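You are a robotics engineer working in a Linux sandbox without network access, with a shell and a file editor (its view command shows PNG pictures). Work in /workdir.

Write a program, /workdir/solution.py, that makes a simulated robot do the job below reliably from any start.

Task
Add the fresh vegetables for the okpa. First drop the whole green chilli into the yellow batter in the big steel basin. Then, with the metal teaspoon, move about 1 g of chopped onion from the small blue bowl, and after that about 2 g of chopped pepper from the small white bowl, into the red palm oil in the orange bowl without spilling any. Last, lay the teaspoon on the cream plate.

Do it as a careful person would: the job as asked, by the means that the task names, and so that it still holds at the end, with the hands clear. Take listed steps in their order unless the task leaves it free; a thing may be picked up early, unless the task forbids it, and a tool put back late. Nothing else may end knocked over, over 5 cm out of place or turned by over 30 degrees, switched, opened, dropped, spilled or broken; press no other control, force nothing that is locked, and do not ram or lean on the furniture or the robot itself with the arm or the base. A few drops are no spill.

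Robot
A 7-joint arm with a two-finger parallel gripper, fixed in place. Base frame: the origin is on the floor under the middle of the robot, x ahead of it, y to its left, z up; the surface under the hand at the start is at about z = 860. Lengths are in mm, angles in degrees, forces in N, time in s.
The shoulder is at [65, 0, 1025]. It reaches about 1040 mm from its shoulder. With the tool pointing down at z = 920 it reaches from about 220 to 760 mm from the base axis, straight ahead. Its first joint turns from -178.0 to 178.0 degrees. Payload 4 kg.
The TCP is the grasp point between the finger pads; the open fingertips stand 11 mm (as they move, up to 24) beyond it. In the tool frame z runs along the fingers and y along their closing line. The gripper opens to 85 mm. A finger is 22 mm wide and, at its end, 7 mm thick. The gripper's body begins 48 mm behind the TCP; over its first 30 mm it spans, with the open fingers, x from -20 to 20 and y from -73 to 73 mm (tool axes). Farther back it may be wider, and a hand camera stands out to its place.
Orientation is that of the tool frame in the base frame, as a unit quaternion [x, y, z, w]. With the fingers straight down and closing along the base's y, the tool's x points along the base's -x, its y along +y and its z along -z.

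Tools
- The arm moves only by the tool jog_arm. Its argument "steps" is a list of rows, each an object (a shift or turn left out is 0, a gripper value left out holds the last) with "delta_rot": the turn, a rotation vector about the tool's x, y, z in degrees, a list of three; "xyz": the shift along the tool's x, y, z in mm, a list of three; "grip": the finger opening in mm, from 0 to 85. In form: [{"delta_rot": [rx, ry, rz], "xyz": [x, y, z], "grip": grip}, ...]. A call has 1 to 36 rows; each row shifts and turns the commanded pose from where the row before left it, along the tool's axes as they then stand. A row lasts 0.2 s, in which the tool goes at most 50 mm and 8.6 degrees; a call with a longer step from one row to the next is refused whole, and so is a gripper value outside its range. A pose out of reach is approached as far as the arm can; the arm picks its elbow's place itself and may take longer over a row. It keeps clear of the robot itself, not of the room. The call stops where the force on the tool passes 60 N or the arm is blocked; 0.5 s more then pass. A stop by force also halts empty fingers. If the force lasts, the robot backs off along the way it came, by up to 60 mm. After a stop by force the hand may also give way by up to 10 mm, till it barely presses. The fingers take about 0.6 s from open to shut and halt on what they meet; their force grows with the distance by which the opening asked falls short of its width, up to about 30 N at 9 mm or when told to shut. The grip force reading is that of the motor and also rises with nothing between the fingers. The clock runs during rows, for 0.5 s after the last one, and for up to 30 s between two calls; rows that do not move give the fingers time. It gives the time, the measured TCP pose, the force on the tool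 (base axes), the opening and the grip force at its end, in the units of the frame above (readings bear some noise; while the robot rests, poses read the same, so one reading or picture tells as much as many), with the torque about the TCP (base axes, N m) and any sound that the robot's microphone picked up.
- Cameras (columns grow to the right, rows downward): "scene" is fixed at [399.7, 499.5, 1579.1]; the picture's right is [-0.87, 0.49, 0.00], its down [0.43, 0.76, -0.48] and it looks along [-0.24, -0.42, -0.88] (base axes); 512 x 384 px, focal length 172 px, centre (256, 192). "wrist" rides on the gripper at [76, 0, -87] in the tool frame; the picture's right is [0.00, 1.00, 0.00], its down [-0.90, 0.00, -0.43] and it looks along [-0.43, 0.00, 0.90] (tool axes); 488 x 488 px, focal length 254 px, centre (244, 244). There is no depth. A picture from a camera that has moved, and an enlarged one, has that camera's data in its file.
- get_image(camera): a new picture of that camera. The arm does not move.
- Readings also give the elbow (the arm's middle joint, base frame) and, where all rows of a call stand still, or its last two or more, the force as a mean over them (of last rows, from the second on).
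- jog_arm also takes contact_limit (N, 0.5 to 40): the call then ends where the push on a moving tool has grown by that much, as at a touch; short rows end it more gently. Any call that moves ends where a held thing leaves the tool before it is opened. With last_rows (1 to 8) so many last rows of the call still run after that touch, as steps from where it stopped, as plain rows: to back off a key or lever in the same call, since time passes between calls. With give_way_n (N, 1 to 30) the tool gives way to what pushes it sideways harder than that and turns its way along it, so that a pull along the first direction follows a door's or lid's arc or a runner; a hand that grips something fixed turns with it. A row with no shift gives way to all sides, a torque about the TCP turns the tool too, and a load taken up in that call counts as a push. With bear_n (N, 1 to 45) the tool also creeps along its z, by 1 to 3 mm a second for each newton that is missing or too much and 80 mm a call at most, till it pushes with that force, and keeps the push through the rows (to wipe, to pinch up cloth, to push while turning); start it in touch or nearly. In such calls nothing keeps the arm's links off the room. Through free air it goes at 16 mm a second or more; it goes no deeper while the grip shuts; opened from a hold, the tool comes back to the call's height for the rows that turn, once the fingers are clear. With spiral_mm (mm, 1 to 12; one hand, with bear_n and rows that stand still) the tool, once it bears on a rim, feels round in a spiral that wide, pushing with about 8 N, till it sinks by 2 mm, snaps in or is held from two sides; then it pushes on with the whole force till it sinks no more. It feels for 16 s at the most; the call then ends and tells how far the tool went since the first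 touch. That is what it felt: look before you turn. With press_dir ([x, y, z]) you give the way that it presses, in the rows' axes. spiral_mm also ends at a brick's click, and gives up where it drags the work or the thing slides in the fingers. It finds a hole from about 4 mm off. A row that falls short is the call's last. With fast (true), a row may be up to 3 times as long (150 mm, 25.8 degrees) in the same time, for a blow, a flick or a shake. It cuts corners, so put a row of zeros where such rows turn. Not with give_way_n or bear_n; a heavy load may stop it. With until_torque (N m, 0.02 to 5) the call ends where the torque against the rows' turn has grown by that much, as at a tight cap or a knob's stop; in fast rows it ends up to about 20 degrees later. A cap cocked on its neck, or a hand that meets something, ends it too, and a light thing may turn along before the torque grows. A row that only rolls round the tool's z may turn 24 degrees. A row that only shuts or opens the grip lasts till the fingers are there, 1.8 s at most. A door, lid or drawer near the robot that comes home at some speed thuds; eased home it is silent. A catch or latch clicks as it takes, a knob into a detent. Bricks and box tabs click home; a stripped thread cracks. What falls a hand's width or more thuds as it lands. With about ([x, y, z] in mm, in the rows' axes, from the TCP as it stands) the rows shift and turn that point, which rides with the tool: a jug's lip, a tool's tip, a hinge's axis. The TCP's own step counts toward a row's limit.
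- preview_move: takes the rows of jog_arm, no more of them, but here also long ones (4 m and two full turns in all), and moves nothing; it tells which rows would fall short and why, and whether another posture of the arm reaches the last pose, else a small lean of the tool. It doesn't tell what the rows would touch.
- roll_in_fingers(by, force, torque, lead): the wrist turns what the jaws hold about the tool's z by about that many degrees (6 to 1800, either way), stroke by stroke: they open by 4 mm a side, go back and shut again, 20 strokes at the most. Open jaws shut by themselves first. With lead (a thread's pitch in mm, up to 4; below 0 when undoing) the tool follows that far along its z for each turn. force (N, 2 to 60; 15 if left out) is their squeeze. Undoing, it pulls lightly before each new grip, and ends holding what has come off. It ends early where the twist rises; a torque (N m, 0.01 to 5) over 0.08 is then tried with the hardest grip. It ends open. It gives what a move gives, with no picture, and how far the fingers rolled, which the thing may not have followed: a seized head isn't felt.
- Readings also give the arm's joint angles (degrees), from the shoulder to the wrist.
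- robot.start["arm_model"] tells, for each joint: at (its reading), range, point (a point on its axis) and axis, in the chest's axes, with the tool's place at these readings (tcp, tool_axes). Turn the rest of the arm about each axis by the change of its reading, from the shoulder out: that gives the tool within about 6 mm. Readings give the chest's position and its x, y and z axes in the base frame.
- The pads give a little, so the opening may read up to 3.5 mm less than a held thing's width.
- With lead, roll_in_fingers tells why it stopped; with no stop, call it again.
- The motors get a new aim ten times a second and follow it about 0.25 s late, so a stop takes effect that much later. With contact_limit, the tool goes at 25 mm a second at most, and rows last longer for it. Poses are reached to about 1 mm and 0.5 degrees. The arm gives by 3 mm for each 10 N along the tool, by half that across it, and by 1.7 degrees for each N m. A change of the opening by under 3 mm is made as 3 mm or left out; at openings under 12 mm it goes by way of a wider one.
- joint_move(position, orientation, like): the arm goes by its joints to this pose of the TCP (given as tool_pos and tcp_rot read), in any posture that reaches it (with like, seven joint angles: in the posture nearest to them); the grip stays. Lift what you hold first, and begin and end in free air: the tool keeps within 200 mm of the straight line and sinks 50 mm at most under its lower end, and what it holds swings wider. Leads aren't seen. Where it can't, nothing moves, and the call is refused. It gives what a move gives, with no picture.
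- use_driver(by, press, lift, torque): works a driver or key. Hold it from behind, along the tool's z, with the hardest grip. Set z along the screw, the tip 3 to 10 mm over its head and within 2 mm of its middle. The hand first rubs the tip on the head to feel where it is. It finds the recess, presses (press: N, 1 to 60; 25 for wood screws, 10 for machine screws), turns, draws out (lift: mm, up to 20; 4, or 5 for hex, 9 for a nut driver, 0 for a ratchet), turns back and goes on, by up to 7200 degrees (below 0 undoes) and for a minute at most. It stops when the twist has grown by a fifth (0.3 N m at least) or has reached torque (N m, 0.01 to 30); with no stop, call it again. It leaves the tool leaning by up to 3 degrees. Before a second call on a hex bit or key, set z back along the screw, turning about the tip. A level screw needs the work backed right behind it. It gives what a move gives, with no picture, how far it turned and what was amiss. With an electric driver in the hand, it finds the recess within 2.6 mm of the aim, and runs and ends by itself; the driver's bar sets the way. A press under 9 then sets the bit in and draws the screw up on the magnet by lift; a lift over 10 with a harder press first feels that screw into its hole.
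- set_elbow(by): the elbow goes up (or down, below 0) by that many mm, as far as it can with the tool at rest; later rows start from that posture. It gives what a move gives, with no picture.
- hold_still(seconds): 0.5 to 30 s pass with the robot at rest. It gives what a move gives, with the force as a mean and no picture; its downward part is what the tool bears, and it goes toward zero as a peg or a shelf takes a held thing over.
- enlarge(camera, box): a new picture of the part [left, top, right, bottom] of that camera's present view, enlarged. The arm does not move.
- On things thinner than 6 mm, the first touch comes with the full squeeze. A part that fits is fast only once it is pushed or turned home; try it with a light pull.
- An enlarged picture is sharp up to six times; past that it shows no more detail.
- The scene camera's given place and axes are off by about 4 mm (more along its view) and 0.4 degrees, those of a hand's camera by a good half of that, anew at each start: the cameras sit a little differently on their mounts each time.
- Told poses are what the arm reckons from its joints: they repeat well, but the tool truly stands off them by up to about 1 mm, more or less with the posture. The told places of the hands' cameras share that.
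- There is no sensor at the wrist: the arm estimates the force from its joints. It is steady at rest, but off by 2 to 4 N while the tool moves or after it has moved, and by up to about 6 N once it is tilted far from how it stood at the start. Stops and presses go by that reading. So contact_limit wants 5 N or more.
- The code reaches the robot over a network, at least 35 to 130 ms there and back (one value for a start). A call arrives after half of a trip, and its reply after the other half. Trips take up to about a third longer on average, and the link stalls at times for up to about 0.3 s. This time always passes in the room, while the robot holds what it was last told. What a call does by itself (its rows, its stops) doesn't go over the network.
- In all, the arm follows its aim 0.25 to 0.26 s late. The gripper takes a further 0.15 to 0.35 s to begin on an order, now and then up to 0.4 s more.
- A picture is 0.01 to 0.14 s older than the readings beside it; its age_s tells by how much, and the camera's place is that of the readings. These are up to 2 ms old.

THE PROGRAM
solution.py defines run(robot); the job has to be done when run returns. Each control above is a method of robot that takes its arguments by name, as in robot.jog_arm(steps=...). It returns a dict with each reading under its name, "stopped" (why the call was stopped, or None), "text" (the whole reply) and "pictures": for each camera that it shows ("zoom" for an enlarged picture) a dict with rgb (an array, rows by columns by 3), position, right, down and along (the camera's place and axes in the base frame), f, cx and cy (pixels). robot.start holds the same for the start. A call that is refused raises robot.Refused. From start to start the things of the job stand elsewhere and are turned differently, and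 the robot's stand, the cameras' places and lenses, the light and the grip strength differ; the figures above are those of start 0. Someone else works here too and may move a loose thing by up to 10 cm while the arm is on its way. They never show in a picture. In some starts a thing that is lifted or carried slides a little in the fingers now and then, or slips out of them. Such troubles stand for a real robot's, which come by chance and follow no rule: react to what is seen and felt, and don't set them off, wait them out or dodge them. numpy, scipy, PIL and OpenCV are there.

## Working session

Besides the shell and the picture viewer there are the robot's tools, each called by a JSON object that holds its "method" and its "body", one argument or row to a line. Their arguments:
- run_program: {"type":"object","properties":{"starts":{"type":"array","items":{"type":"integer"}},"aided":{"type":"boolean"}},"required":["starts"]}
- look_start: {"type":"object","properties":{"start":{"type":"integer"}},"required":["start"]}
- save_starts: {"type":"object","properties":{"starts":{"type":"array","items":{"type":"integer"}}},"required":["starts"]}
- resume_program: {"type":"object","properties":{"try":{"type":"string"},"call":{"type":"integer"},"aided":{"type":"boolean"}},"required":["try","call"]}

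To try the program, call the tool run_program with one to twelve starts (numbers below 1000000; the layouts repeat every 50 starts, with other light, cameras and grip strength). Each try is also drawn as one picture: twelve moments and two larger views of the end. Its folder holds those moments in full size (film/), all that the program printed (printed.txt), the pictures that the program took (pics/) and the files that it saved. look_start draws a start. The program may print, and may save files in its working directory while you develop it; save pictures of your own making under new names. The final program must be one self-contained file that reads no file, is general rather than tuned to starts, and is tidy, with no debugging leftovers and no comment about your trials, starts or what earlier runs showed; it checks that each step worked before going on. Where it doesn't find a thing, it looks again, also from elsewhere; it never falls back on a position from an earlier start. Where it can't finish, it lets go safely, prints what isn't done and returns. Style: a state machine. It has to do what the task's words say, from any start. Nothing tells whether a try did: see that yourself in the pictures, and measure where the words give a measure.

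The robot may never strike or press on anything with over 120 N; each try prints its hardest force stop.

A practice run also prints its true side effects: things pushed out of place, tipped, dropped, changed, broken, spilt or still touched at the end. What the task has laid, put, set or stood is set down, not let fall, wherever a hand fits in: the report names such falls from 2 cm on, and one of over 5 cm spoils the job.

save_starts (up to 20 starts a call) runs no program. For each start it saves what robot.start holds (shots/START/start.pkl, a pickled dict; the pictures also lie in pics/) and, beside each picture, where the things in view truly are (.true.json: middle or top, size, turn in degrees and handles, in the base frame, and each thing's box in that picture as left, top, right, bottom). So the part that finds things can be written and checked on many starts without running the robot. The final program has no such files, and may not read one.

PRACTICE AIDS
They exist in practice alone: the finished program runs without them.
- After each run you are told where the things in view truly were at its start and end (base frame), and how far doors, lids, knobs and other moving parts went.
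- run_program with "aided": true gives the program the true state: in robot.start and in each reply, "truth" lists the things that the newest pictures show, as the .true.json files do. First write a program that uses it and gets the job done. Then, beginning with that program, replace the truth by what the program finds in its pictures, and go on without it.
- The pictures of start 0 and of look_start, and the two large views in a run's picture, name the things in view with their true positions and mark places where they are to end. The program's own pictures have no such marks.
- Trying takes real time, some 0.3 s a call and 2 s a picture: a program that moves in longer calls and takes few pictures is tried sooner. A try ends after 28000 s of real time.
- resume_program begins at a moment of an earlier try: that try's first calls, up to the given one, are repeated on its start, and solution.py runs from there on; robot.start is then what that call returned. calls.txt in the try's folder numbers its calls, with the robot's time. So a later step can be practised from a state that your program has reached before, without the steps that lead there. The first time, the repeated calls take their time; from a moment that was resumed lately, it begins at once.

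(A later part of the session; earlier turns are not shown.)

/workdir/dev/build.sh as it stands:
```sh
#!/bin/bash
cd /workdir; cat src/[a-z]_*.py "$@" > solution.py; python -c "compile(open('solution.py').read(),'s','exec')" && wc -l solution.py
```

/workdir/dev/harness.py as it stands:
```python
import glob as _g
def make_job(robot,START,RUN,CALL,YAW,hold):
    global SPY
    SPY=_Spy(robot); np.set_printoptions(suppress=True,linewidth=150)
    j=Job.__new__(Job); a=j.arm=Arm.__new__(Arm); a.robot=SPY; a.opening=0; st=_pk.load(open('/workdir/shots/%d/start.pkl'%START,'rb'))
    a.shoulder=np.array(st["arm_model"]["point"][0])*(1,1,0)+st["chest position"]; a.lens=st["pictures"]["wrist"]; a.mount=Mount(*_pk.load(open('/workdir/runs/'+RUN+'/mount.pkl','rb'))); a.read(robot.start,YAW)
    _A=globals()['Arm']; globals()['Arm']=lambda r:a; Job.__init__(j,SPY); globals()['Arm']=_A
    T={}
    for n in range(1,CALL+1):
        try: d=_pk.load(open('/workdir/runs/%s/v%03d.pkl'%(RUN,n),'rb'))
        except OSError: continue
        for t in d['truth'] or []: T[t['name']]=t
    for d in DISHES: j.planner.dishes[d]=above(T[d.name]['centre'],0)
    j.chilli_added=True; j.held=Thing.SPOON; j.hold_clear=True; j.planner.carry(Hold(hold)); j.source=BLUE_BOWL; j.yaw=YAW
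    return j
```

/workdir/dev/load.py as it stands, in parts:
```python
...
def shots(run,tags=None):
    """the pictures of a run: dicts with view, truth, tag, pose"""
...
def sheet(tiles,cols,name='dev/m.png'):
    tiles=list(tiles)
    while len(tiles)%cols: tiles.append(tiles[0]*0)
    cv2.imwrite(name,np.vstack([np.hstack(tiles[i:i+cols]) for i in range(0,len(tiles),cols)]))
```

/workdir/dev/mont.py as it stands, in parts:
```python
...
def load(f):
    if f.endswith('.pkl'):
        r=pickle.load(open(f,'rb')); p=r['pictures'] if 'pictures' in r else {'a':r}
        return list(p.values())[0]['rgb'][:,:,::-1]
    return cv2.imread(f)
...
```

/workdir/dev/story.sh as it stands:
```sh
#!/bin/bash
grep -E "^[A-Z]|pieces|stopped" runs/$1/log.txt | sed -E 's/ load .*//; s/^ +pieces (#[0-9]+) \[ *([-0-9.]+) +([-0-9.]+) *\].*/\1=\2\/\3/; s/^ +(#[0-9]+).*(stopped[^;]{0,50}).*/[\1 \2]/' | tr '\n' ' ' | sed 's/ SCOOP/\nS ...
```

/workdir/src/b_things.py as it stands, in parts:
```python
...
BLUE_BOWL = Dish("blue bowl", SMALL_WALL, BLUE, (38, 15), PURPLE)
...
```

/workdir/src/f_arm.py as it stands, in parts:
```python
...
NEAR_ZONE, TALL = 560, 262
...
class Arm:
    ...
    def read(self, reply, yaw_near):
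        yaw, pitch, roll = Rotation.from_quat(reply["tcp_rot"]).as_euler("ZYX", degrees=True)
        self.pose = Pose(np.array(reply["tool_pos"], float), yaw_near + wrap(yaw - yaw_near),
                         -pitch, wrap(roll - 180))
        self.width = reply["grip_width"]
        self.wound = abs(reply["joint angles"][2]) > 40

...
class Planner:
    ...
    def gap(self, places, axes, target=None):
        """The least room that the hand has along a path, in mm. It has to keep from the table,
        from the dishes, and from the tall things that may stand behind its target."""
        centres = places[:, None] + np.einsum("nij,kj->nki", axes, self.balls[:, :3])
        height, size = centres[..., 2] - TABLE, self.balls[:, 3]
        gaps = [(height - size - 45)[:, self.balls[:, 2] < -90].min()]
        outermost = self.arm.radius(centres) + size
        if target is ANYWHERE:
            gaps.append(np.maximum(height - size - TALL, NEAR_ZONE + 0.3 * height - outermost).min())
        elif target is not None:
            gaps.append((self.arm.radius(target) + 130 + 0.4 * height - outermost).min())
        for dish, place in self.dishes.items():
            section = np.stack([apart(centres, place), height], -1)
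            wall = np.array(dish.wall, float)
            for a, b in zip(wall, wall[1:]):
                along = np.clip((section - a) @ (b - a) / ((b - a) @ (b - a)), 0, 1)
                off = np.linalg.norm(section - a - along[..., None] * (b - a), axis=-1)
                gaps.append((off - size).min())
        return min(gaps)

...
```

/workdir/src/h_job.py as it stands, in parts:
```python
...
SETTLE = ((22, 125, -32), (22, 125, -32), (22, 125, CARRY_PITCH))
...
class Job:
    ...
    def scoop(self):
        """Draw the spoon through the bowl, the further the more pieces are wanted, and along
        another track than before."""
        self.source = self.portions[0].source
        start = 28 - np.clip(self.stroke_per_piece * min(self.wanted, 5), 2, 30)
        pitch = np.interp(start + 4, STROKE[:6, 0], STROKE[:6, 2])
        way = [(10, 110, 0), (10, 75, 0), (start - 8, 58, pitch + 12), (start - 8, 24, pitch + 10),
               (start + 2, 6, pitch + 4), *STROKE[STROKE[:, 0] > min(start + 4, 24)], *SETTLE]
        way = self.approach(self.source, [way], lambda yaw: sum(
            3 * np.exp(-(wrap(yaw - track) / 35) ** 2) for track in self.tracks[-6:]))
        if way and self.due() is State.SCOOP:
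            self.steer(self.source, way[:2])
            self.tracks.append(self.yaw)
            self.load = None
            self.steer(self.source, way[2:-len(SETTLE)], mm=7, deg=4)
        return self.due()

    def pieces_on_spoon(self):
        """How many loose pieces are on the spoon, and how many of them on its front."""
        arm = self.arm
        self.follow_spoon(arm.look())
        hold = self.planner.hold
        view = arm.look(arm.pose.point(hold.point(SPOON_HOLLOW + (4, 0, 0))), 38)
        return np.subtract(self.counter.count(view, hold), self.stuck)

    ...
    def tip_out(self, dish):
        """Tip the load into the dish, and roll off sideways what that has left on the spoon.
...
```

```bash
cd /workdir && python - <<'EOF'
import re
s=open('src/h_job.py').read()
s=s.replace("way[2:-len(SETTLE)], mm=7, deg=4)","way[2:-len(SETTLE)], mm=14)")
open('src/h_job.py','w').write(s)
s=open('src/f_arm.py').read()
s=s.replace("""            gaps.append(np.maximum(height - size - TALL, NEAR_ZONE + 0.3 * height - outermost).min())
""","""            short_of_them = NEAR_ZONE + 0.3 * height - outermost
            gaps.append(np.maximum(height - size - TALL, short_of_them).min())
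""")
open('src/f_arm.py','w').write(s)
EOF
awk 'length>100{print FILENAME": "FNR}' src/*.py
grep -n -E "^[A-Z]|pieces|#21[0-9]" runs/036_start22/log.txt | sed -n 1,80p | tail -50; ls runs/036_start22 | head -5; ls dev/res*.py
```

```text
298:  #215 picture
299:  #216 t327.8 rows 9 [176 438 986] 30 33 0 F [-1  4  2] w 6.3 j [ 75  16 -24 -99]  
300:  #217 picture
301:    fit_hold #217 [46  0 35 19  0  1] q0.71 depth 19 | err [ 1 -1 -1] pitch -14/14
302:  #218 picture
318:SCOOP load 0 {}
326:COUNT load None {}
344:SET_DOWN load 0 {}
355:PICK_SPOON load 0 {}
369:SCOOP load 0 {}
378:COUNT load None {}
394:SCOOP load 0 {}
402:SET_DOWN load 0 {}
411:PICK_SPOON load 0 {}
425:SCOOP load 0 {}
433:COUNT load None {}
451:SCOOP load 0 {}
457:SET_DOWN load 0 {}
466:PICK_SPOON load 0 {}
480:SCOOP load 0 {}
488:COUNT load None {}
504:SCOOP load 0 {}
512:COUNT load None {}
533:SCOOP load 0 {}
542:COUNT load None {}
559:SET_DOWN load 0 {}
570:PICK_SPOON load 0 {}
582:RECOVER load 0 {}
586:PICK_SPOON load 0 {}
595:LEVEL_SPOON load 0 {}
602:PICK_SPOON load 0 {}
616:SCOOP load 0 {}
624:COUNT load None {}
641:SCOOP load 0 {}
650:COUNT load None {}
669:SCOOP load 0 {}
677:COUNT load None {}
693:SCOOP load 0 {}
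701:COUNT load None {}
722:SET_DOWN load 0 {}
731:PICK_SPOON load 0 {}
745:SCOOP load 0 {}
753:COUNT load None {}
769:SCOOP load 0 {}
778:SCOOP load 0 {}
786:COUNT load None {}
794:MAKE_ROOM load 1.0 {}
795:RECOVER load 1.0 {}
798:PUT_BACK load 1.0 {}
809:SET_DOWN load 0 {}
calls.txt
film
film.png
log.txt
mount.pkl
dev/res1.py
dev/res2.py
dev/res3.py
dev/res4.py
dev/res5.py
dev/res5b.py
dev/res5c.py
dev/res6.py
dev/res7.py
dev/res8.py
```

```bash
cd /workdir && sed -n 262,320p runs/036_start22/log.txt; cat > dev/res9.py <<'EOF'
def run(robot):
    j=make_job(robot,22,'036_start22',218,30,[45,0,35,20,0,3])
    j.load=j.pieces_on_spoon()[0]; j.load_fits=False
    print('load',j.load)
    for k in range(6):
        if not j.load: break
        print(j.tippings, j.tip_out(BLUE_BOWL), j.load, j.stuck, SPY.n)
EOF
dev/build.sh dev/hooks.py dev/harness.py dev/res9.py
```

```text
  #191 t278.4 rows 3 [288 433 955] 150 17 0 F [-3  2  1] w 6.7 j [ 42  31 -14 100]  
  #192 picture
    fit_hold #192 [50  0 34 16  0 -1] q0.57 depth 20 | err [-1  1  0] pitch -1/3
    fit_hold #192 [50  0 34 16  0 -1] q0.57 depth 20 | err [-1  1  0] pitch -1/3
    rim blue bowl 0.89 [1.1 0.6]
  #193 t282.6 rows 9 [265 447 962] 150 -39 0 F [-2  4  0] w 6.7 j [88 40  2 54]  
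  #194 t289.3 rows 30 [278 440 964] 150 28 0 F [-4  2  1] w 6.7 j [ 33  34 -22 105]  
COUNT load None {}
  #195 picture
    fit_hold #195 [51  0 35 19  0 -1] q0.53 depth 19 | err [1 0 0] pitch -10/12
    fit_hold #195 [51  0 35 19  0 -2] q0.53 depth 19 | err [1 0 0] pitch -10/12
  #196 picture
  #197 t293.7 rows 10 [281 437 985] 150 32 0 F [-1  1  0] w 6.7 j [ 29  35 -25 107]  
  #198 picture
    fit_hold #198 [50  0 35 18  0 -1] q0.59 depth 19 | err [1 0 0] pitch -14/16
    fit_hold #198 [50  0 35 18  0 -1] q0.59 depth 19 | err [1 0 0] pitch -14/16
  #199 picture
  #201 t298.5 rows 11 [361 200 968] 99 32 0 F [-2  5  0] w 6.3 j [ -4  13 -13 114]  
  #202 picture
    fit_hold #202 [46  0 34 19  0  0] q0.63 depth 18 | err [ 0  1 -2] pitch -14/14
  #203 picture
  #204 picture
  #205 t304.4 rows 23 [409 266 964] 99 -55 0 F [-2  4 -2] w 6.3 j [64 51  9 40]  
  #206 t307.8 rows 14 [360 200 970] 98 32 0 F [-1  3  1] w 6.3 j [  2  12  -5 115]  
  #207 picture
SCOOP load 0 {}
  #209 t312.1 rows 12 [167 435 990] 30 18 0 F [-1  3  0] w 6.3 j [101  15  18 -61]  
  #210 t313.4 rows 3 [169 434 954] 30 19 0 F [0 3 2] w 6.3 j [100  17  18 -63]  
  #211 picture
    fit_hold #211 [46  0 35 19  0  0] q0.72 depth 19 | err [1 1 0] pitch 0/3
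    rim blue bowl 0.83 [1.2 0.4]
  #212 t316.2 rows 9 [190 447 959] 30 -35 0 F [-4  0  0] w 6.3 j [ 65  48   7 -28]  
  #213 t323.8 rows 30 [178 441 964] 29 31 0 F [-2  4 -1] w 6.3 j [ 95  16   2 -93]  
COUNT load None {}
  #214 picture
    fit_hold #214 [46  0 35 19  0  1] q0.73 depth 19 | err [1 0 0] pitch -12/13
  #215 picture
  #216 t327.8 rows 9 [176 438 986] 30 33 0 F [-1  4  2] w 6.3 j [ 75  16 -24 -99]  
  #217 picture
    fit_hold #217 [46  0 35 19  0  1] q0.71 depth 19 | err [ 1 -1 -1] pitch -14/14
  #218 picture
  #220 t333.3 rows 18 [498  55 971] 95 33 0 F [-4  2  2] w 6.3 j [-54  62 -90  63]  
  #221 picture
    fit_hold #221 [45  0 35 20  0  3] q0.51 depth 19 | err [ 1  0 -1] pitch -14/14
    fit_hold #221 [45  0 35 20  0  3] q0.51 depth 19 | err [ 1  0 -1] pitch -14/14
  #222 picture
  #223 picture
  #224 t340.5 rows 23 [551 116 961] 95 -55 0 F [-2  3 -2] w 6.3 j [ 24  54 -30  38]  
  #225 t343.9 rows 14 [498  55 971] 95 33 0 F [-1  3  0] w 6.3 j [-50  44 -63  88]  
  #226 picture
  #227 picture
    fit_hold #227 [45  0 36 20  0  3] q0.53 depth 19 | err [ 1  0 -1] pitch -13/14
    fit_hold #227 [45  0 36 20  0  3] q0.53 depth 19 | err [ 1  0 -1] pitch -13/14
  #228 picture
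  #229 t347.2 rows 4 [ 456   49 1079] 95 9 0 F [-3  4 -1] w 6.3 j [-43  23 -62  78]  
  #230 joint_move t350.8 [ -1  12   0  87 -10  82  98] None
SCOOP load 0 {}
  #232 t354.9 rows 16 [228 401 992] 90 20 0 F [-2  3  1] w 6.3 j [ 42  10 -20  34]  
  #233 t356.1 rows 3 [227 401 955] 90 20 0 F [-2  4  2] w 6.3 j [ 43  14 -21  34]  
1700 solution.py
```

{"method": "resume_program", "body": {
  "try": "036_start22",
  "call": 218
}}

```text
start 22: the program ran to its end; ended at 353 s after 19 calls; force stops 0; side effects: spilled 2 ml, and the words allow no drop; teaspoon is still touched; something was spilt; picture: runs/088_start22/film.png
truly, at the start (base frame, mm): chilli pepper middle [394.0, 684.0, 866.0], turned -168.0 degrees; steel basin middle [637.0, 597.0, 910.0], turned -45.0 degrees; teaspoon middle [274.0, 299.0, 867.0], turned 83.0 degrees; blue bowl middle [225.0, 467.0, 884.0], turned 83.0 degrees; orange bowl middle [558.0, 290.0, 893.0], turned -45.0 degrees; white bowl middle [407.0, 403.0, 884.0], turned -131.0 degrees; cream plate middle [645.0, -44.0, 879.0], turned 37.0 degrees; wooden stirring stick middle [0.0, 679.0, 866.0], turned -45.0 degrees
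truly, at the end (base frame, mm): steel basin middle [637.0, 597.0, 910.0], turned -45.0 degrees; teaspoon middle [179.0, 440.0, 974.0], turned 30.0 degrees; blue bowl middle [227.0, 468.0, 884.0], turned 84.0 degrees; orange bowl middle [558.0, 290.0, 893.0], turned -45.0 degrees; white bowl middle [407.0, 403.0, 884.0], turned -131.0 degrees; cream plate middle [645.0, -44.0, 879.0], turned 37.0 degrees; wooden stirring stick middle [0.0, 679.0, 866.0], turned -45.0 degrees; small green bowl middle [311.0, 820.0, 878.0], turned -45.0 degrees
truly, parts that move: top counter drawer slides from 0 (shut) to 475 (open) mm: 0 at the start, 0 to 0 on the way, 0 at the end; second counter drawer slides from 0 (shut) to 475 (open) mm: 0 at the start, 0 to 0 on the way, 0 at the end; left counter cupboard door turns from 0 (shut) to 108 (open) degrees: 0 at the start, 0 to 0 on the way, 0 at the end
load 0.9508709566508061
0 0.00991671222149082 0.9409542444293153 0 11
1 0.9409542444293153 0 0 19
```

```bash
cd /workdir && cat runs/088_start22/log.txt; cat dev/zs.py; python dev/zs.py 3 runs/088_start22; grep -E "^[A-Z]" runs/036_start22/log.txt | head -24
```

```text
  #1 picture
  #2 picture
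  #3 picture
  #5 t331.4 rows 4 [160 468 976] 0 33 0 F [-2  1 -1] w 6.3 j [  86   30  -19 -120]  
  #6 t332.8 rows 4 [153 468 950] 0 19 0 F [-1  3  0] w 6.3 j [  76   30  -23 -111]  
  #7 picture
  #8 t337.2 rows 16 [208 468 988] 0 -55 0 F [-3  3 -1] w 6.3 j [ 32  59 -43 -65]  
  #9 t340.1 rows 11 [165 468 995] 0 20 0 F [-2  2 -1] w 6.3 j [  73   28  -26 -107]  
  #10 picture
  #11 picture
  #13 t342.5 rows 5 [170 436 977] 30 34 0 F [0 4 1] w 6.3 j [  75   17  -27 -105]  
  #14 t343.8 rows 3 [182 442 960] 30 20 0 F [-3  2  1] w 6.3 j [ 63  20 -30 -82]  
  #15 picture
  #16 t349.2 rows 21 [213 410 938] 30 10 69 F [-2  2  1] w 6.3 j [-18  77 -79 -10]  
  #17 t351.9 rows 10 [173 436 996] 30 20 0 F [0 2 1] w 6.3 j [ 59  18 -37 -81]  
  #18 picture
  #19 picture
exec(open('/workdir/dev/load.py').read())
T=[]
for run in sys.argv[2:]:
    for f in sorted(glob.glob(run+'/pics/*zoom.png'),key=lambda f:int(f.split('/')[-1].split('_')[0])):
        im=cv2.imread(f); h=im.shape[0]; im=cv2.resize(im[int(.05*h):int(.95*h),int(.25*h):int(.75*h)],(111,200),interpolation=cv2.INTER_AREA); cv2.putText(im,f.split('/')[-1][:3],(2,12),0,.4,(255,255,255),1); T.append(im)
sheet(T,min(len(T),int(sys.argv[1])))
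SURVEY load 0 {}
PICK_CHILLI load 0 {}
DROP_CHILLI load 0 {}
PICK_SPOON load 0 {}
SCOOP load 0 {}
COUNT load None {}
SCOOP load 0 {}
COUNT load None {}
SET_DOWN load 0 {}
PICK_SPOON load 0 {}
SCOOP load 0 {}
COUNT load None {}
SCOOP load 0 {}
SCOOP load 0 {}
COUNT load None {}
SCOOP load 0 {}
SET_DOWN load 0 {}
PICK_SPOON load 0 {}
SCOOP load 0 {}
SCOOP load 0 {}
COUNT load None {}
SCOOP load 0 {}
COUNT load None {}
SCOOP load 0 {}
```

View /workdir/runs/088_start22/film.png

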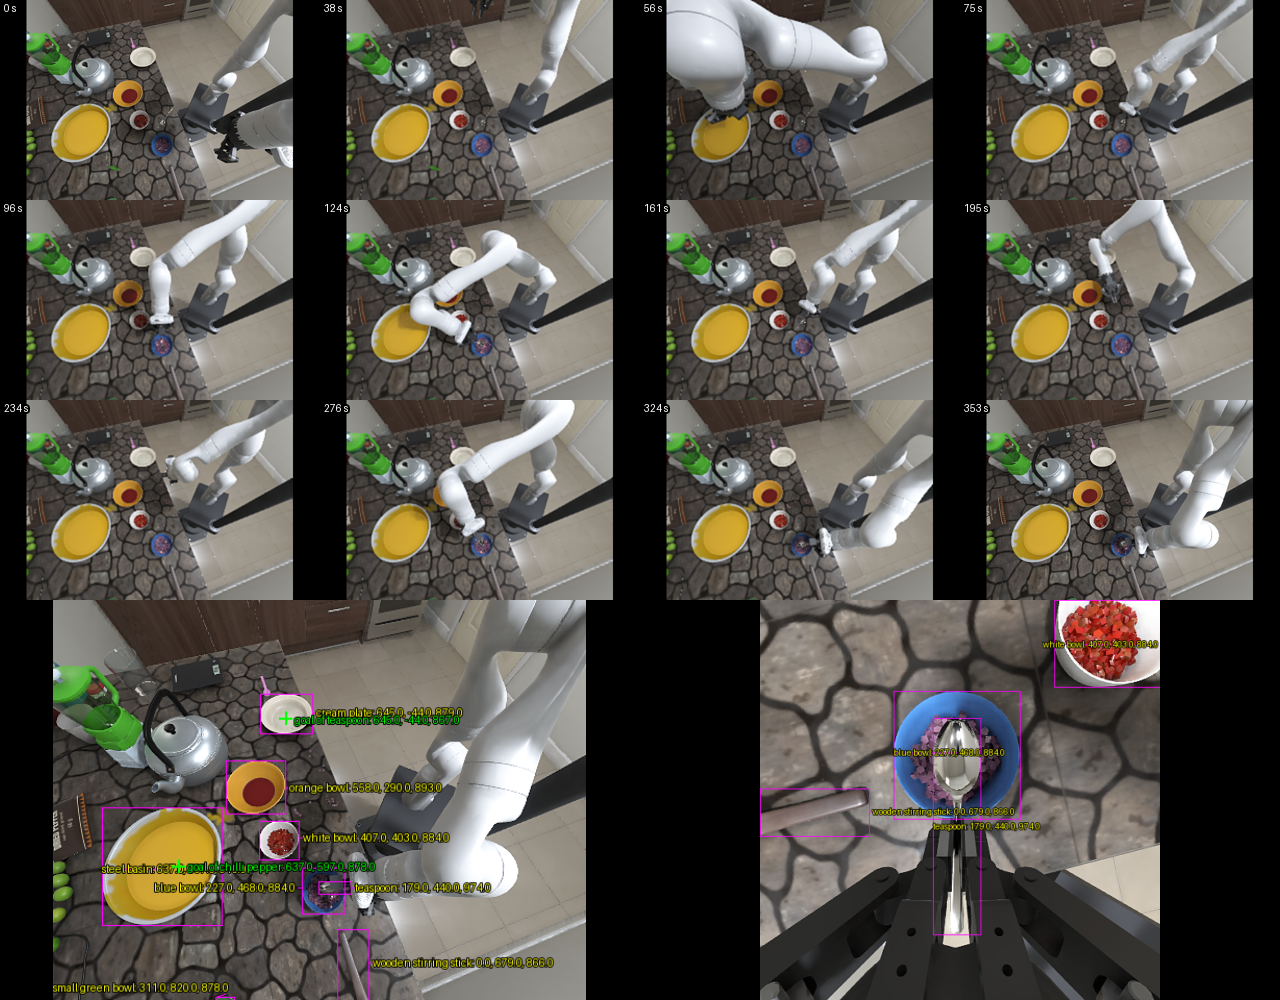

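```bash
cd /workdir && dev/build.sh dev/hooks.py dev/trace.py
```

```text
1712 solution.py
```

{"method": "run_program", "body": {
  "starts": [2,55,57,59],
  "aided": true
}}

```text
start 2: the program ran to its end; ended at 355 s after 249 calls; force stops 0; side effects: spilled 2 ml, and the words allow no drop; something was spilt; picture: runs/089_start2/film.png
truly, at the start (base frame, mm): chilli pepper middle [297.0, 407.0, 866.0], turned -172.0 degrees; steel basin middle [627.0, 643.0, 910.0], turned -146.0 degrees; teaspoon middle [387.0, 86.0, 867.0], turned -168.0 degrees; blue bowl middle [184.0, 634.0, 884.0], turned 24.0 degrees; orange bowl middle [559.0, 219.0, 893.0], turned -45.0 degrees; white bowl middle [431.0, 361.0, 884.0], turned -45.0 degrees; cream plate middle [678.0, -37.0, 879.0], turned -57.0 degrees
truly, at the end (base frame, mm): steel basin middle [627.0, 643.0, 910.0], turned -146.0 degrees; teaspoon middle [677.0, -38.0, 876.0], turned -56.0 degrees; blue bowl middle [187.0, 633.0, 884.0], turned 23.0 degrees; orange bowl middle [559.0, 219.0, 893.0], turned -45.0 degrees; white bowl middle [432.0, 359.0, 884.0], turned -46.0 degrees; cream plate middle [678.0, -37.0, 879.0], turned -57.0 degrees; kettle lid middle [854.0, 203.0, 1004.0], turned 116.0 degrees; aluminium kettle middle [836.0, 239.0, 986.0], turned 116.0 degrees; pink spoon middle [824.0, -230.0, 867.0], turned -45.0 degrees
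truly, parts that move: left counter cupboard door turns from 0 (shut) to 108 (open) degrees: 0 at the start, 0 to 0 on the way, 0 at the end
onion: about 0.92 g of 1 g in the oil
pepper: about 1.90 g of 2 g in the oil
Done.

start 55: the program ran to its end; ended at 401 s after 277 calls; force stops 0; side effects: none; picture: runs/089_start55/film.png
truly, at the start (base frame, mm): chilli pepper middle [262.0, 709.0, 866.0], turned -61.0 degrees; steel basin middle [578.0, 657.0, 910.0], turned 46.0 degrees; teaspoon middle [327.0, 234.0, 867.0], turned 38.0 degrees; blue bowl middle [179.0, 431.0, 884.0], turned -21.0 degrees; orange bowl middle [559.0, 290.0, 893.0], turned -45.0 degrees; white bowl middle [404.0, 410.0, 884.0], turned -146.0 degrees; cream plate middle [651.0, -10.0, 879.0], turned 67.0 degrees
truly, at the end (base frame, mm): steel basin middle [578.0, 657.0, 910.0], turned 46.0 degrees; teaspoon middle [651.0, -8.0, 877.0], turned -49.0 degrees; blue bowl middle [179.0, 431.0, 884.0], turned -21.0 degrees; orange bowl middle [559.0, 290.0, 893.0], turned -45.0 degrees; white bowl middle [404.0, 410.0, 884.0], turned -146.0 degrees; cream plate middle [650.0, -10.0, 879.0], turned 67.0 degrees; kettle lid middle [854.0, 273.0, 1004.0], turned 116.0 degrees; pink spoon middle [824.0, -159.0, 867.0], turned -45.0 degrees; aluminium kettle middle [836.0, 310.0, 986.0], turned 116.0 degrees
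truly, parts that move: top counter drawer slides from 0 (shut) to 475 (open) mm: 0 at the start, 0 to 0 on the way, 0 at the end
PICK_SPOON: the teaspoon is no longer under the fingers
onion: about 0.97 g of 1 g in the oil
pepper: about 1.96 g of 2 g in the oil
Done.

start 57: the program ran to its end; ended at 408 s after 276 calls; force stops 0; side effects: spilled 2 ml, and the words allow no drop; something was spilt; picture: runs/089_start57/film.png
truly, at the start (base frame, mm): chilli pepper middle [328.0, 604.0, 866.0], turned 77.0 degrees; steel basin middle [708.0, 526.0, 910.0], turned -45.0 degrees; teaspoon middle [277.0, 242.0, 867.0], turned 142.0 degrees; blue bowl middle [310.0, 419.0, 884.0], turned 97.0 degrees; orange bowl middle [559.0, 122.0, 893.0], turned 39.0 degrees; white bowl middle [482.0, 331.0, 884.0], turned -117.0 degrees; cream plate middle [738.0, -17.0, 879.0], turned -42.0 degrees; wooden stirring stick middle [71.0, 608.0, 866.0], turned -45.0 degrees
truly, at the end (base frame, mm): steel basin middle [708.0, 526.0, 910.0], turned -45.0 degrees; teaspoon middle [738.0, -17.0, 877.0], turned -71.0 degrees; blue bowl middle [310.0, 419.0, 884.0], turned 97.0 degrees; orange bowl middle [559.0, 122.0, 893.0], turned 39.0 degrees; white bowl middle [482.0, 331.0, 884.0], turned -117.0 degrees; cream plate middle [738.0, -17.0, 879.0], turned -42.0 degrees; kettle lid middle [925.0, 202.0, 1004.0], turned 116.0 degrees; aluminium kettle middle [907.0, 239.0, 986.0], turned 116.0 degrees; pink spoon middle [895.0, -230.0, 867.0], turned -45.0 degrees
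onion: about 1.06 g of 1 g in the oil
pepper: about 1.90 g of 2 g in the oil
Done.

start 59: the program ran to its end; ended at 340 s after 237 calls; force stops 0; side effects: none; picture: runs/089_start59/film.png
truly, at the start (base frame, mm): chilli pepper middle [253.0, 620.0, 866.0], turned 111.0 degrees; steel basin middle [602.0, 561.0, 910.0], turned -45.0 degrees; teaspoon middle [313.0, 298.0, 867.0], turned -28.0 degrees; blue bowl middle [143.0, 386.0, 884.0], turned -114.0 degrees; orange bowl middle [523.0, 255.0, 893.0], turned -45.0 degrees; white bowl middle [328.0, 475.0, 884.0], turned -103.0 degrees; cream plate middle [644.0, -21.0, 879.0], turned 39.0 degrees
truly, at the end (base frame, mm): steel basin middle [602.0, 561.0, 910.0], turned -45.0 degrees; teaspoon middle [644.0, -19.0, 876.0], turned -51.0 degrees; blue bowl middle [143.0, 386.0, 884.0], turned -114.0 degrees; orange bowl middle [523.0, 255.0, 893.0], turned -45.0 degrees; white bowl middle [328.0, 475.0, 884.0], turned -103.0 degrees; cream plate middle [644.0, -20.0, 879.0], turned 39.0 degrees; kettle lid middle [819.0, 238.0, 1004.0], turned 116.0 degrees; aluminium kettle middle [801.0, 275.0, 986.0], turned 116.0 degrees; pink spoon middle [789.0, -195.0, 867.0], turned -45.0 degrees
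onion: about 1.07 g of 1 g in the oil
pepper: about 1.91 g of 2 g in the oil
Done.
```

```bash
cd /workdir; for s in 2 55 57 59; do echo == $s; dev/story.sh 089_start$s; done
```

```text
== 2
SURVEY PICK_CHILLI DROP_CHILLI PICK_SPOON
SCOOP COUNT #61=5.09/0.22 #64=5.36/0. POUR #72=0./0.
SCOOP COUNT #80=1.02/0.19 #83=1.08/0. POUR #91=0./0. NEXT_PORTION
SCOOP COUNT #99=0./0. #102=0./0.
SCOOP COUNT #110=9.1/2.13 #113=9.45/1. PUT_BACK #121=0.01/0.
SCOOP COUNT #129=0./0. #132=0./0.
SCOOP COUNT #140=0.01/0. #143=0./0.
SCOOP COUNT #151=2.28/0.65 #154=2.01/0. POUR #162=0.01/0.
SCOOP COUNT #170=7.9/2.28 #173=6.86/0. POUR #181=0./0.
SCOOP COUNT #189=3.89/0.89 #192=2.98/0. POUR #200=0./0.
SCOOP COUNT #208=1.05/0.6 #211=1.03/0. POUR #219=0./0.
SCOOP COUNT #227=1.96/0.6 #230=2.04/0. POUR #238=0./0. NEXT_PORTION LAY_SPOON CHECK 
== 55
SURVEY PICK_CHILLI DROP_CHILLI PICK_SPOON
SCOOP COUNT #68=6.4/1.17 #71=6.79/0. POUR #79=0.01/0. NEXT_PORTION
SCOOP COUNT #87=6.56/1.23 #90=6.58/0.01 POUR #98=0.01/0.01
SCOOP COUNT #106=5.08/1.01 #109=5.35/0. POUR #117=0.01/0.
SCOOP COUNT #125=5.72/1.12 #128=6.18/0. PUT_BACK #136=0.03/0.03
SCOOP COUNT #144=3.25/0.82 #147=3.11/1.1 PUT_BACK #155=0.02/0. SET_DOWN PICK_SPOON RECOVER PICK_SPOON NUDGE_SPOON PICK_SPOON
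SCOOP COUNT #222=1.94/0.41 #225=2.02/0. POUR #233=0.01/0.
SCOOP COUNT #243=0.01/0.01 #246=0.01/0.
SCOOP COUNT #254=2.01/0.43 #257=2.07/0. POUR #265=0./0. NEXT_PORTION LAY_SPOON CHECK 
== 57
SURVEY PICK_CHILLI DROP_CHILLI PICK_SPOON
SCOOP COUNT #61=3.28/0.49 #64=3.07/0. POUR #72=0.01/0.01
SCOOP COUNT #80=6.86/0.53 #83=6.56/0. PUT_BACK #91=0./0.
SCOOP COUNT #99=4.12/0.22 #102=4.22/0. POUR #110=0.01/0.01 NEXT_PORTION
SCOOP COUNT #118=0./0. #121=0./0.
SCOOP COUNT #129=0.25/0.25 #132=1.09/1.08 PUT_BACK #140=0.01/0.
SCOOP COUNT #148=4.46/1. #151=3.96/0. POUR #159=0.01/0.01
SCOOP COUNT #167=8.37/2.5 #170=9.71/0.02 PUT_BACK #178=0.17/0.17
SCOOP COUNT #186=3.85/1.11 #189=4.41/0. POUR #197=0./0.
SCOOP COUNT #205=5.12/1.29 #208=4.89/0. POUR #216=0.01/0.01
SCOOP COUNT #224=4.12/1.39 #227=3.93/0. PUT_BACK #235=0.01/0.
SCOOP COUNT #243=0./0. #246=0./0.
SCOOP COUNT #254=2.34/0.89 #257=2.1/0. POUR #265=0.01/0.01 NEXT_PORTION LAY_SPOON CHECK 
== 59
SURVEY PICK_CHILLI DROP_CHILLI PICK_SPOON NUDGE_SPOON PICK_SPOON NUDGE_SPOON PICK_SPOON
SCOOP COUNT #98=5.12/1.21 #101=5.6/0.01 POUR #109=0./0.
SCOOP COUNT #118=6.05/0.12 #121=5.42/0. PUT_BACK #129=0./0.
SCOOP COUNT #139=1.92/0.67 #142=1.92/0. POUR #150=0./0. NEXT_PORTION
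SCOOP COUNT #158=5.25/0.83 #161=5.12/0. POUR #169=0.01/0.
SCOOP COUNT #177=6.48/0.19 #180=6.29/0. POUR #188=0./0.
SCOOP COUNT #196=8.75/2.01 #199=7.46/0. PUT_BACK #207=0.01/0.01
SCOOP COUNT #215=4.27/1.19 #218=3.91/0. POUR #226=0./0. NEXT_PORTION LAY_SPOON CHECK 
```

```bash
cd /workdir && awk '/#91 picture/,/#154 picture/' runs/089_start2/log.txt | cut -c1-150 | grep -v "picture$" | head -70; echo; awk '/#110 picture/,/#151 picture/' runs/089_start57/log.txt | cut -c1-150 | grep -v "picture$" | head -50
```

```text
    pieces #91 [0. 0.] [55.11, -0.22, 29.11, 12.25, 0.25, -0.65]
NEXT_PORTION load 0 {'onion': 6.4}
SCOOP load 0 {'onion': 6.4}
  #93 t143.8 rows 9 [387 421 988] -55 12 0 F [ 0 -4 -1] w 6.8 j [  73   38   29 -104]  
  #94 t145.0 rows 3 [388 420 954] -56 12 0 F [-1 -2  0] w 6.8 j [  73   39   29 -104]  
    fit_hold #95 [55  0 30 13  0  2] q0.64 depth 18 | err [0 1 0] pitch 0/2
    rim white bowl 0.92 [ 0.5 -0.1]
  #96 t147.5 rows 8 [412 390 960] -55 -36 0 F [-2  0 -2] w 6.8 j [ 34  36  12 -62]  
  #97 t151.2 rows 16 [397 411 961] -55 24 0 F [ 0 -2 -1] w 6.8 j [  79   45   34 -108]  
COUNT load None {'onion': 6.4}
    fit_hold #98 [55  0 30 13  0  1] q0.77 depth 19 | err [1 0 1] pitch -12/13
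    pieces #99 [0. 0.] [54.88, -0.2, 29.93, 12.6, 0.03, 0.74]
  #100 t154.0 rows 9 [396 413 985] -55 26 0 F [-1 -2 -3] w 6.8 j [  80   44   36 -107]  
    fit_hold #101 [55  0 30 13  0  2] q0.71 depth 19 | err [1 0 0] pitch -14/14
    pieces #102 [0. 0.] [54.8, -0.2, 30.05, 12.67, 0.12, 1.95]
SCOOP load 0 {'onion': 6.4}
  #104 t156.4 rows 6 [360 380 990] -16 12 0 F [0 2 0] w 6.8 j [ 75  25  24 -71]  
  #105 t157.6 rows 3 [361 381 955] -15 12 0 F [-1  0  1] w 6.8 j [ 75  27  23 -71]  
    fit_hold #106 [55  0 30 13  0  2] q0.66 depth 19 | err [1 1 0] pitch 0/1
    rim white bowl 0.92 [-0.3  0.6]
  #107 t160.3 rows 8 [390 371 963] -16 -40 0 F [-3 -1 -2] w 6.8 j [ 36  48  10 -40]  
  #108 t164.4 rows 17 [373 376 963] -15 24 0 F [ 0 -1 -2] w 6.8 j [ 88  28  34 -80]  
COUNT load None {'onion': 6.4}
    fit_hold #109 [55  0 30 13  0 -1] q0.67 depth 19 | err [0 1 1] pitch -12/13
    pieces #110 [9.1  2.13] [54.51, -0.1, 30.41, 12.58, 0.16, -0.55]
  #111 t167.2 rows 9 [370 378 984] -15 26 0 F [ 0 -1 -2] w 6.8 j [ 92  27  36 -81]  
    fit_hold #112 [55  0 32 13  0  3] q0.61 depth 20 | err [0 0 1] pitch -14/15
    pieces #113 [9.45 1.  ] [54.75, 0.07, 31.88, 13.2, 0.32, 2.61]
PUT_BACK load 9.359882222226782 {'onion': 6.4}
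  #115 t169.0 rows 3 [375 400 975] -36 27 0 F [-2 -1  0] w 6.8 j [ 90  37  39 -94]  
  #116 t170.4 rows 4 [367 407 950] -35 13 0 F [-1  1  0] w 6.8 j [ 80  35  33 -86]  
    fit_hold #117 [53 -1 34 14  1  9] q0.57 depth 21 | err [0 0 3] pitch 1/2
    fit_hold #117 [53 -1 34 14  1  9] q0.57 depth 21 | err [0 0 3] pitch 1/2
    rim white bowl 0.93 [-0.   0.6]
  #118 t176.3 rows 16 [416 369 995] -35 -61 0 F [-2 -2 -3] w 6.8 j [ 25  52  10 -46]  
  #119 t179.2 rows 11 [376 399 997] -35 13 0 F [-2 -1 -1] w 6.8 j [ 78  32  30 -87]  
    fit_hold #120 [55  0 31 13  0  3] q0.64 depth 19 | err [1 0 1] pitch -0/2
    pieces #121 [0.01 0.  ] [54.85, -0.17, 31.27, 13.46, 0.25, 2.85]
SCOOP load 0 {'onion': 6.4}
  #123 t184.0 rows 18 [437 285 991] 93 13 0 F [-1  0 -1] w 6.8 j [27 21 -3 70]  
  #124 t185.2 rows 3 [438 285 954] 94 13 0 F [-1  0  0] w 6.8 j [27 23 -3 71]  
    fit_hold #125 [55  0 31 13  0  1] q0.59 depth 19 | err [0 0 0] pitch 0/2
    fit_hold #125 [55  0 31 13  0  1] q0.59 depth 19 | err [0 0 0] pitch 0/2
    rim white bowl 0.94 [-1.2 -0. ]
  #126 t189.2 rows 8 [434 319 963] 93 -39 0 F [-3 -2  0] w 6.8 j [59 50  9 42]  
  #127 t193.2 rows 17 [436 298 962] 93 25 0 F [ 1  1 -2] w 6.8 j [ 14  23 -13  84]  
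COUNT load None {'onion': 6.4}
    fit_hold #128 [55  0 31 13  0 -2] q0.77 depth 19 | err [ 0 -1  0] pitch -12/14
    pieces #129 [0. 0.] [54.86, -0.46, 31.12, 13.36, -0.09, -2.47]
  #130 t196.0 rows 9 [435 295 984] 93 26 0 F [-1 -1 -2] w 6.8 j [ 11  21 -14  84]  
    fit_hold #131 [55  0 31 13  0 -3] q0.73 depth 19 | err [0 0 0] pitch -14/15
    pieces #132 [0. 0.] [54.76, -0.46, 31.16, 13.31, -0.07, -2.79]
SCOOP load 0 {'onion': 6.4}
  #134 t197.6 rows 2 [437 285 990] 94 13 0 F [0 0 0] w 6.8 j [ 22  21 -10  68]  
  #135 t198.8 rows 3 [436 286 955] 93 13 0 F [-1  0  1] w 6.8 j [ 22  23 -10  68]  
    fit_hold #136 [55  0 31 13  0  0] q0.59 depth 19 | err [1 0 1] pitch 0/2
    fit_hold #136 [55  0 31 13  0  0] q0.59 depth 19 | err [1 0 1] pitch 0/2
    rim white bowl 0.93 [-0.8 -0.3]
  #137 t202.8 rows 8 [434 316 964] 93 -40 0 F [-2 -3 -2] w 6.8 j [57 51  4 40]  
  #138 t206.8 rows 17 [436 297 963] 93 25 0 F [ 0  1 -1] w 6.8 j [  8  24 -21  80]  
COUNT load None {'onion': 6.4}
    fit_hold #139 [55 -1 31 13  0 -2] q0.79 depth 19 | err [1 0 0] pitch -12/13
    pieces #140 [0.01 0.  ] [54.84, -0.5, 30.88, 13.21, 0.02, -1.66]
  #141 t209.6 rows 9 [436 295 984] 94 26 0 F [-1  1 -2] w 6.8 j [  6  22 -21  82]  
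    fit_hold #142 [55 -1 30 13  0 -2] q0.73 depth 19 | err [0 0 0] pitch -14/15
    pieces #143 [0. 0.] [54.73, -0.54, 30.42, 12.9, 0.04, -1.59]
SCOOP load 0 {'onion': 6.4}
  #145 t213.8 rows 15 [358 366 990] -5 12 0 F [ 1 -1  0] w 6.8 j [ 76  22  26 -59]  
  #146 t214.9 rows 3 [359 366 955] -6 12 0 F [-1  0  2] w 6.8 j [ 77  24  27 -59]  
    fit_hold #147 [55  0 30 13  1  4] q0.64 depth 18 | err [1 0 0] pitch -0/2

    pieces #110 [0.01 0.01] [54.47, 0.5, 28.74, 11.82, -0.33, -0.47]
NEXT_PORTION load 0 {'onion': 7.3}
SCOOP load 0 {'onion': 7.3}
  #112 t166.4 rows 8 [449 397 988] -61 12 0 F [ 0  0 -1] w 6.8 j [  58   40   13 -110]  
  #113 t167.6 rows 3 [449 398 954] -61 11 0 F [ 1  2 -1] w 6.8 j [  58   41   12 -110]  
    fit_hold #114 [54  0 30 13  0  2] q0.59 depth 19 | err [1 0 0] pitch 1/1
    fit_hold #114 [54  0 30 13  0  2] q0.59 depth 19 | err [1 0 0] pitch 1/1
    rim white bowl 0.92 [ 0.2 -0.4]
  #115 t172.5 rows 8 [466 362 960] -61 -36 0 F [ 0  0 -1] w 6.8 j [ 19  38  -5 -70]  
  #116 t176.3 rows 16 [455 383 962] -61 24 0 F [-1  3 -2] w 6.8 j [  65   45   19 -113]  
COUNT load None {'onion': 7.3}
    fit_hold #117 [54  1 29 12  0  0] q0.76 depth 19 | err [0 0 0] pitch -13/13
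    pieces #118 [0. 0.] [54.13, 0.52, 29.38, 11.89, -0.24, -0.24]
  #119 t179.3 rows 9 [453 387 984] -61 26 0 F [ 0  0 -2] w 6.8 j [  66   45   20 -112]  
    fit_hold #120 [54  0 30 12  0  0] q0.75 depth 19 | err [1 1 0] pitch -14/14
    pieces #121 [0. 0.] [54.0, 0.47, 29.53, 11.95, -0.21, -0.21]
SCOOP load 0 {'onion': 7.3}
  #123 t185.5 rows 24 [492 259 990] 97 12 0 F [ 0  1 -1] w 6.8 j [  6  30 -29  66]  
  #124 t187.4 rows 3 [491 259 956] 98 11 0 F [ 1  1 -3] w 6.8 j [  6  31 -28  66]  
    fit_hold #125 [54  0 30 12 -1 -1] q0.63 depth 19 | err [1 0 1] pitch -0/1
    rim white bowl 0.94 [0.8 0.5]
  #126 t190.9 rows 8 [488 289 962] 98 -41 0 F [0 2 0] w 6.8 j [ 47  53 -10  43]  
  #127 t194.9 rows 17 [491 272 963] 98 23 0 F [-1  1 -1] w 6.8 j [ -6  33 -39  74]  
COUNT load None {'onion': 7.3}
    fit_hold #128 [54  0 30 13  0 -3] q0.66 depth 19 | err [1 0 0] pitch -11/12
    pieces #129 [0.25 0.25] [54.17, 0.33, 29.86, 12.6, -0.35, -2.9]
  #130 t198.2 rows 10 [491 269 985] 97 26 0 F [ 1  2 -3] w 6.8 j [ -9  33 -41  75]  
    fit_hold #131 [54  0 30 13  0 -2] q0.68 depth 19 | err [0 0 0] pitch -14/15
    pieces #132 [1.09 1.08] [54.11, 0.46, 30.01, 12.66, -0.38, -1.57]
PUT_BACK load 0.8793250816169716 {'onion': 7.3}
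  #134 t201.6 rows 6 [534 283 975] 138 26 0 F [-1  1  0] w 6.8 j [  1  52 -45 103]  
  #135 t203.1 rows 4 [540 280 948] 138 12 0 F [-1  1 -1] w 6.8 j [  6  48 -40  99]  
    fit_hold #136 [54  0 30 13  0 -1] q0.63 depth 19 | err [1 0 0] pitch 0/2
    rim white bowl 0.94 [0.3 0.8]
  #137 t207.4 rows 16 [497 317 994] 138 -63 0 F [-2  3 -2] w 6.8 j [ 58  46 -12  47]  
  #138 t210.4 rows 11 [533 286 994] 138 12 0 F [0 0 0] w 6.8 j [  8  44 -37 100]  
    fit_hold #139 [54  0 30 13  0 -2] q0.67 depth 19 | err [ 0  1 -1] pitch -0/2
    pieces #140 [0.01 0.  ] [54.01, 0.41, 29.98, 12.75, -0.25, -2.33]
SCOOP load 0 {'onion': 7.3}
  #142 t212.3 rows 2 [544 294 990] 148 12 0 F [ 0  1 -2] w 6.8 j [ 11  48 -38 108]  
  #143 t213.5 rows 3 [544 293 955] 148 12 0 F [ 0  2 -1] w 6.8 j [ 10  49 -37 108]  
    fit_hold #144 [54  0 30 13  0 -2] q0.64 depth 18 | err [ 1  1 -1] pitch 0/2
    rim white bowl 0.93 [0.2 1. ]
  #145 t216.3 rows 8 [519 307 962] 148 -40 0 F [ 0  2 -1] w 6.8 j [ 44  36 -18  63]  
  #146 t220.4 rows 17 [533 300 962] 148 24 0 F [1 1 0] w 6.8 j [  6  55 -42 111]  
COUNT load None {'onion': 7.3}
    fit_hold #147 [54  0 29 12  0 -2] q0.72 depth 18 | err [ 0  0 -1] pitch -13/13
    pieces #148 [4.46 1.  ] [53.98, 0.28, 29.39, 12.33, -0.17, -1.64]
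  #149 t223.3 rows 9 [535 299 984] 148 26 0 F [-1 -1 -3] w 6.8 j [  8  55 -42 111]  
    fit_hold #150 [54  0 29 12  0 -3] q0.64 depth 18 | err [0 0 0] pitch -14/15
```

```bash
cd /workdir && ls runs/089_start2/pics | sed -n 30,60p | tr '\n' ' '; cat dev/load.py | head -30; python - <<'EOF'
exec(open('/workdir/dev/load.py').read())
T=[]
for run,ns in (('089_start2',(95,98,101,106,125,128,136,139)),('089_start57',(114,117,120,125,128,131,144,147))):
    for n in ns:
        f=glob.glob('runs/%s/pics/%03d_*.png'%(run,n))
        if not f: print('no',n); continue
        im=cv2.imread(f[0]); im=cv2.resize(im[20:300,104:384],(320,320),interpolation=cv2.INTER_CUBIC); cv2.putText(im,str(n),(2,14),0,.5,(255,255,255),1); T.append(im)
sheet(T,4)
EOF
```

```text
039_wrist.png 042_wrist.json 042_wrist.png 052_zoom.json 052_zoom.png 056_wrist.json 056_wrist.png 061_wrist.json 061_wrist.png 066_wrist.json 066_wrist.png 070_wrist.json 070_wrist.png 071_zoom.json 071_zoom.png 073_wrist.json 073_wrist.png 074_zoom.json 074_zoom.png 079_wrist.json 079_wrist.png 083_wrist.json 083_wrist.png 084_zoom.json 084_zoom.png 089_wrist.json 089_wrist.png 093_wrist.json 093_wrist.png 094_zoom.json 094_zoom.png import glob,pickle,json,time,sys
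for _f in sorted(glob.glob('/workdir/src/[a-z]_*.py')): exec(compile(open(_f).read(),_f,'exec'))
np.set_printoptions(suppress=True,linewidth=200)
def truth(i):
    T={}
    for c in ('scene','wrist'):
        for t in json.load(open(f'/workdir/shots/{i}/pics/000_{c}.true.json'))['things']: T[t['name']]=t
    return T
def start(i): return pickle.load(open(f'/workdir/shots/{i}/start.pkl','rb'))
def topose(p,q):
    y,pi,r=Rotation.from_quat(q).as_euler('ZYX',degrees=True); return Pose(np.array(p,float),y,-pi,wrap(r-180))
def mount_of(run):
    import os
    if os.path.exists(run+'/mount.pkl'): return Mount(*pickle.load(open(run+'/mount.pkl','rb')))
    s=start(int(run.rstrip('/').split('start')[-1])); return fit_mount(s['pictures']['wrist'],topose(s['tool_pos'],s['tcp_rot']))
def shots(run,tags=None):
    """the pictures of a run: dicts with view, truth, tag, pose"""
    out=[]; m=mount_of(run)
    pngs=[f for f in sorted(glob.glob(run+'/pics/*.png'),key=lambda f:int(f.split('/')[-1].split('_')[0])) if '/000_' not in f]
    for f,g in zip(pngs,sorted(glob.glob(run+'/v*.pkl'),key=lambda f:int(f.split('/v')[-1][:-4]))):
        d=pickle.load(open(g,'rb'))
        if tags and d['tag'] not in tags: continue
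        d['pic']['rgb']=cv2.imread(f)[...,::-1]; d['file']=f; d['n']=int(g.split('/v')[-1][:-4])
        d['pose']=topose(d['p'],d['q']); d['zoom']='zoom' in f; d['scene']='scene' in f
        d['view']=View(d['pic']) if d['scene'] else View(d['pic'],d['pose'],m); d['T']={t['name']:t for t in d['truth'] or []}
        d['R']=d['pose'].axes; d['p']=np.array(d['p']); out.append(d)
    return out
def sheet(tiles,cols,name='dev/m.png'):
    tiles=list(tiles)
    while len(tiles)%cols: tiles.append(tiles[0]*0)
no 95
no 98
no 101
no 125
no 139
no 114
no 128
no 131
no 144
```

View /workdir/dev/m.png

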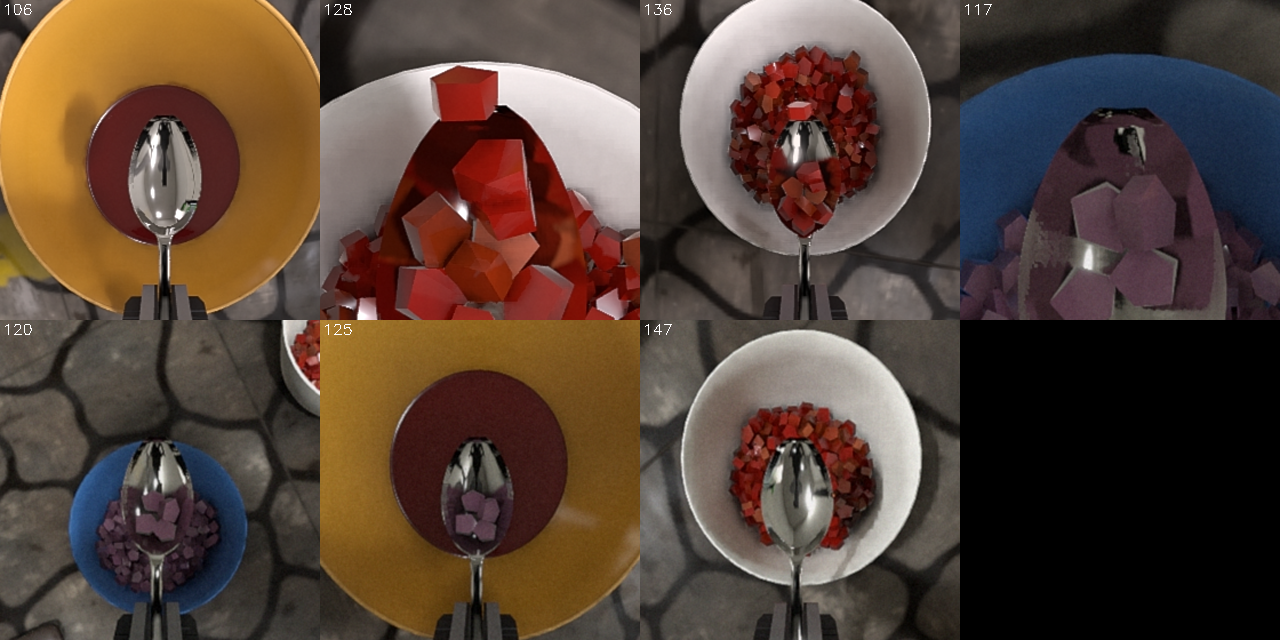

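```bash
cd /workdir && python - <<'EOF'
exec(open('/workdir/dev/load.py').read())
T=[]
for run,ns in (('089_start2',(95,98,101,125,128,139)),('089_start57',(114,117,120,125,128,144))):
    S={d['n']:d for d in shots('runs/'+run)}
    for n in ns:
        im=np.ascontiguousarray(S[n]['pic']['rgb'][...,::-1]); im=cv2.resize(im[20:300,104:384],(400,400),interpolation=cv2.INTER_CUBIC); cv2.putText(im,str(n),(2,14),0,.5,(255,255,255),1); T.append(im)
sheet(T,3)
EOF
```

```text
(no output)
```

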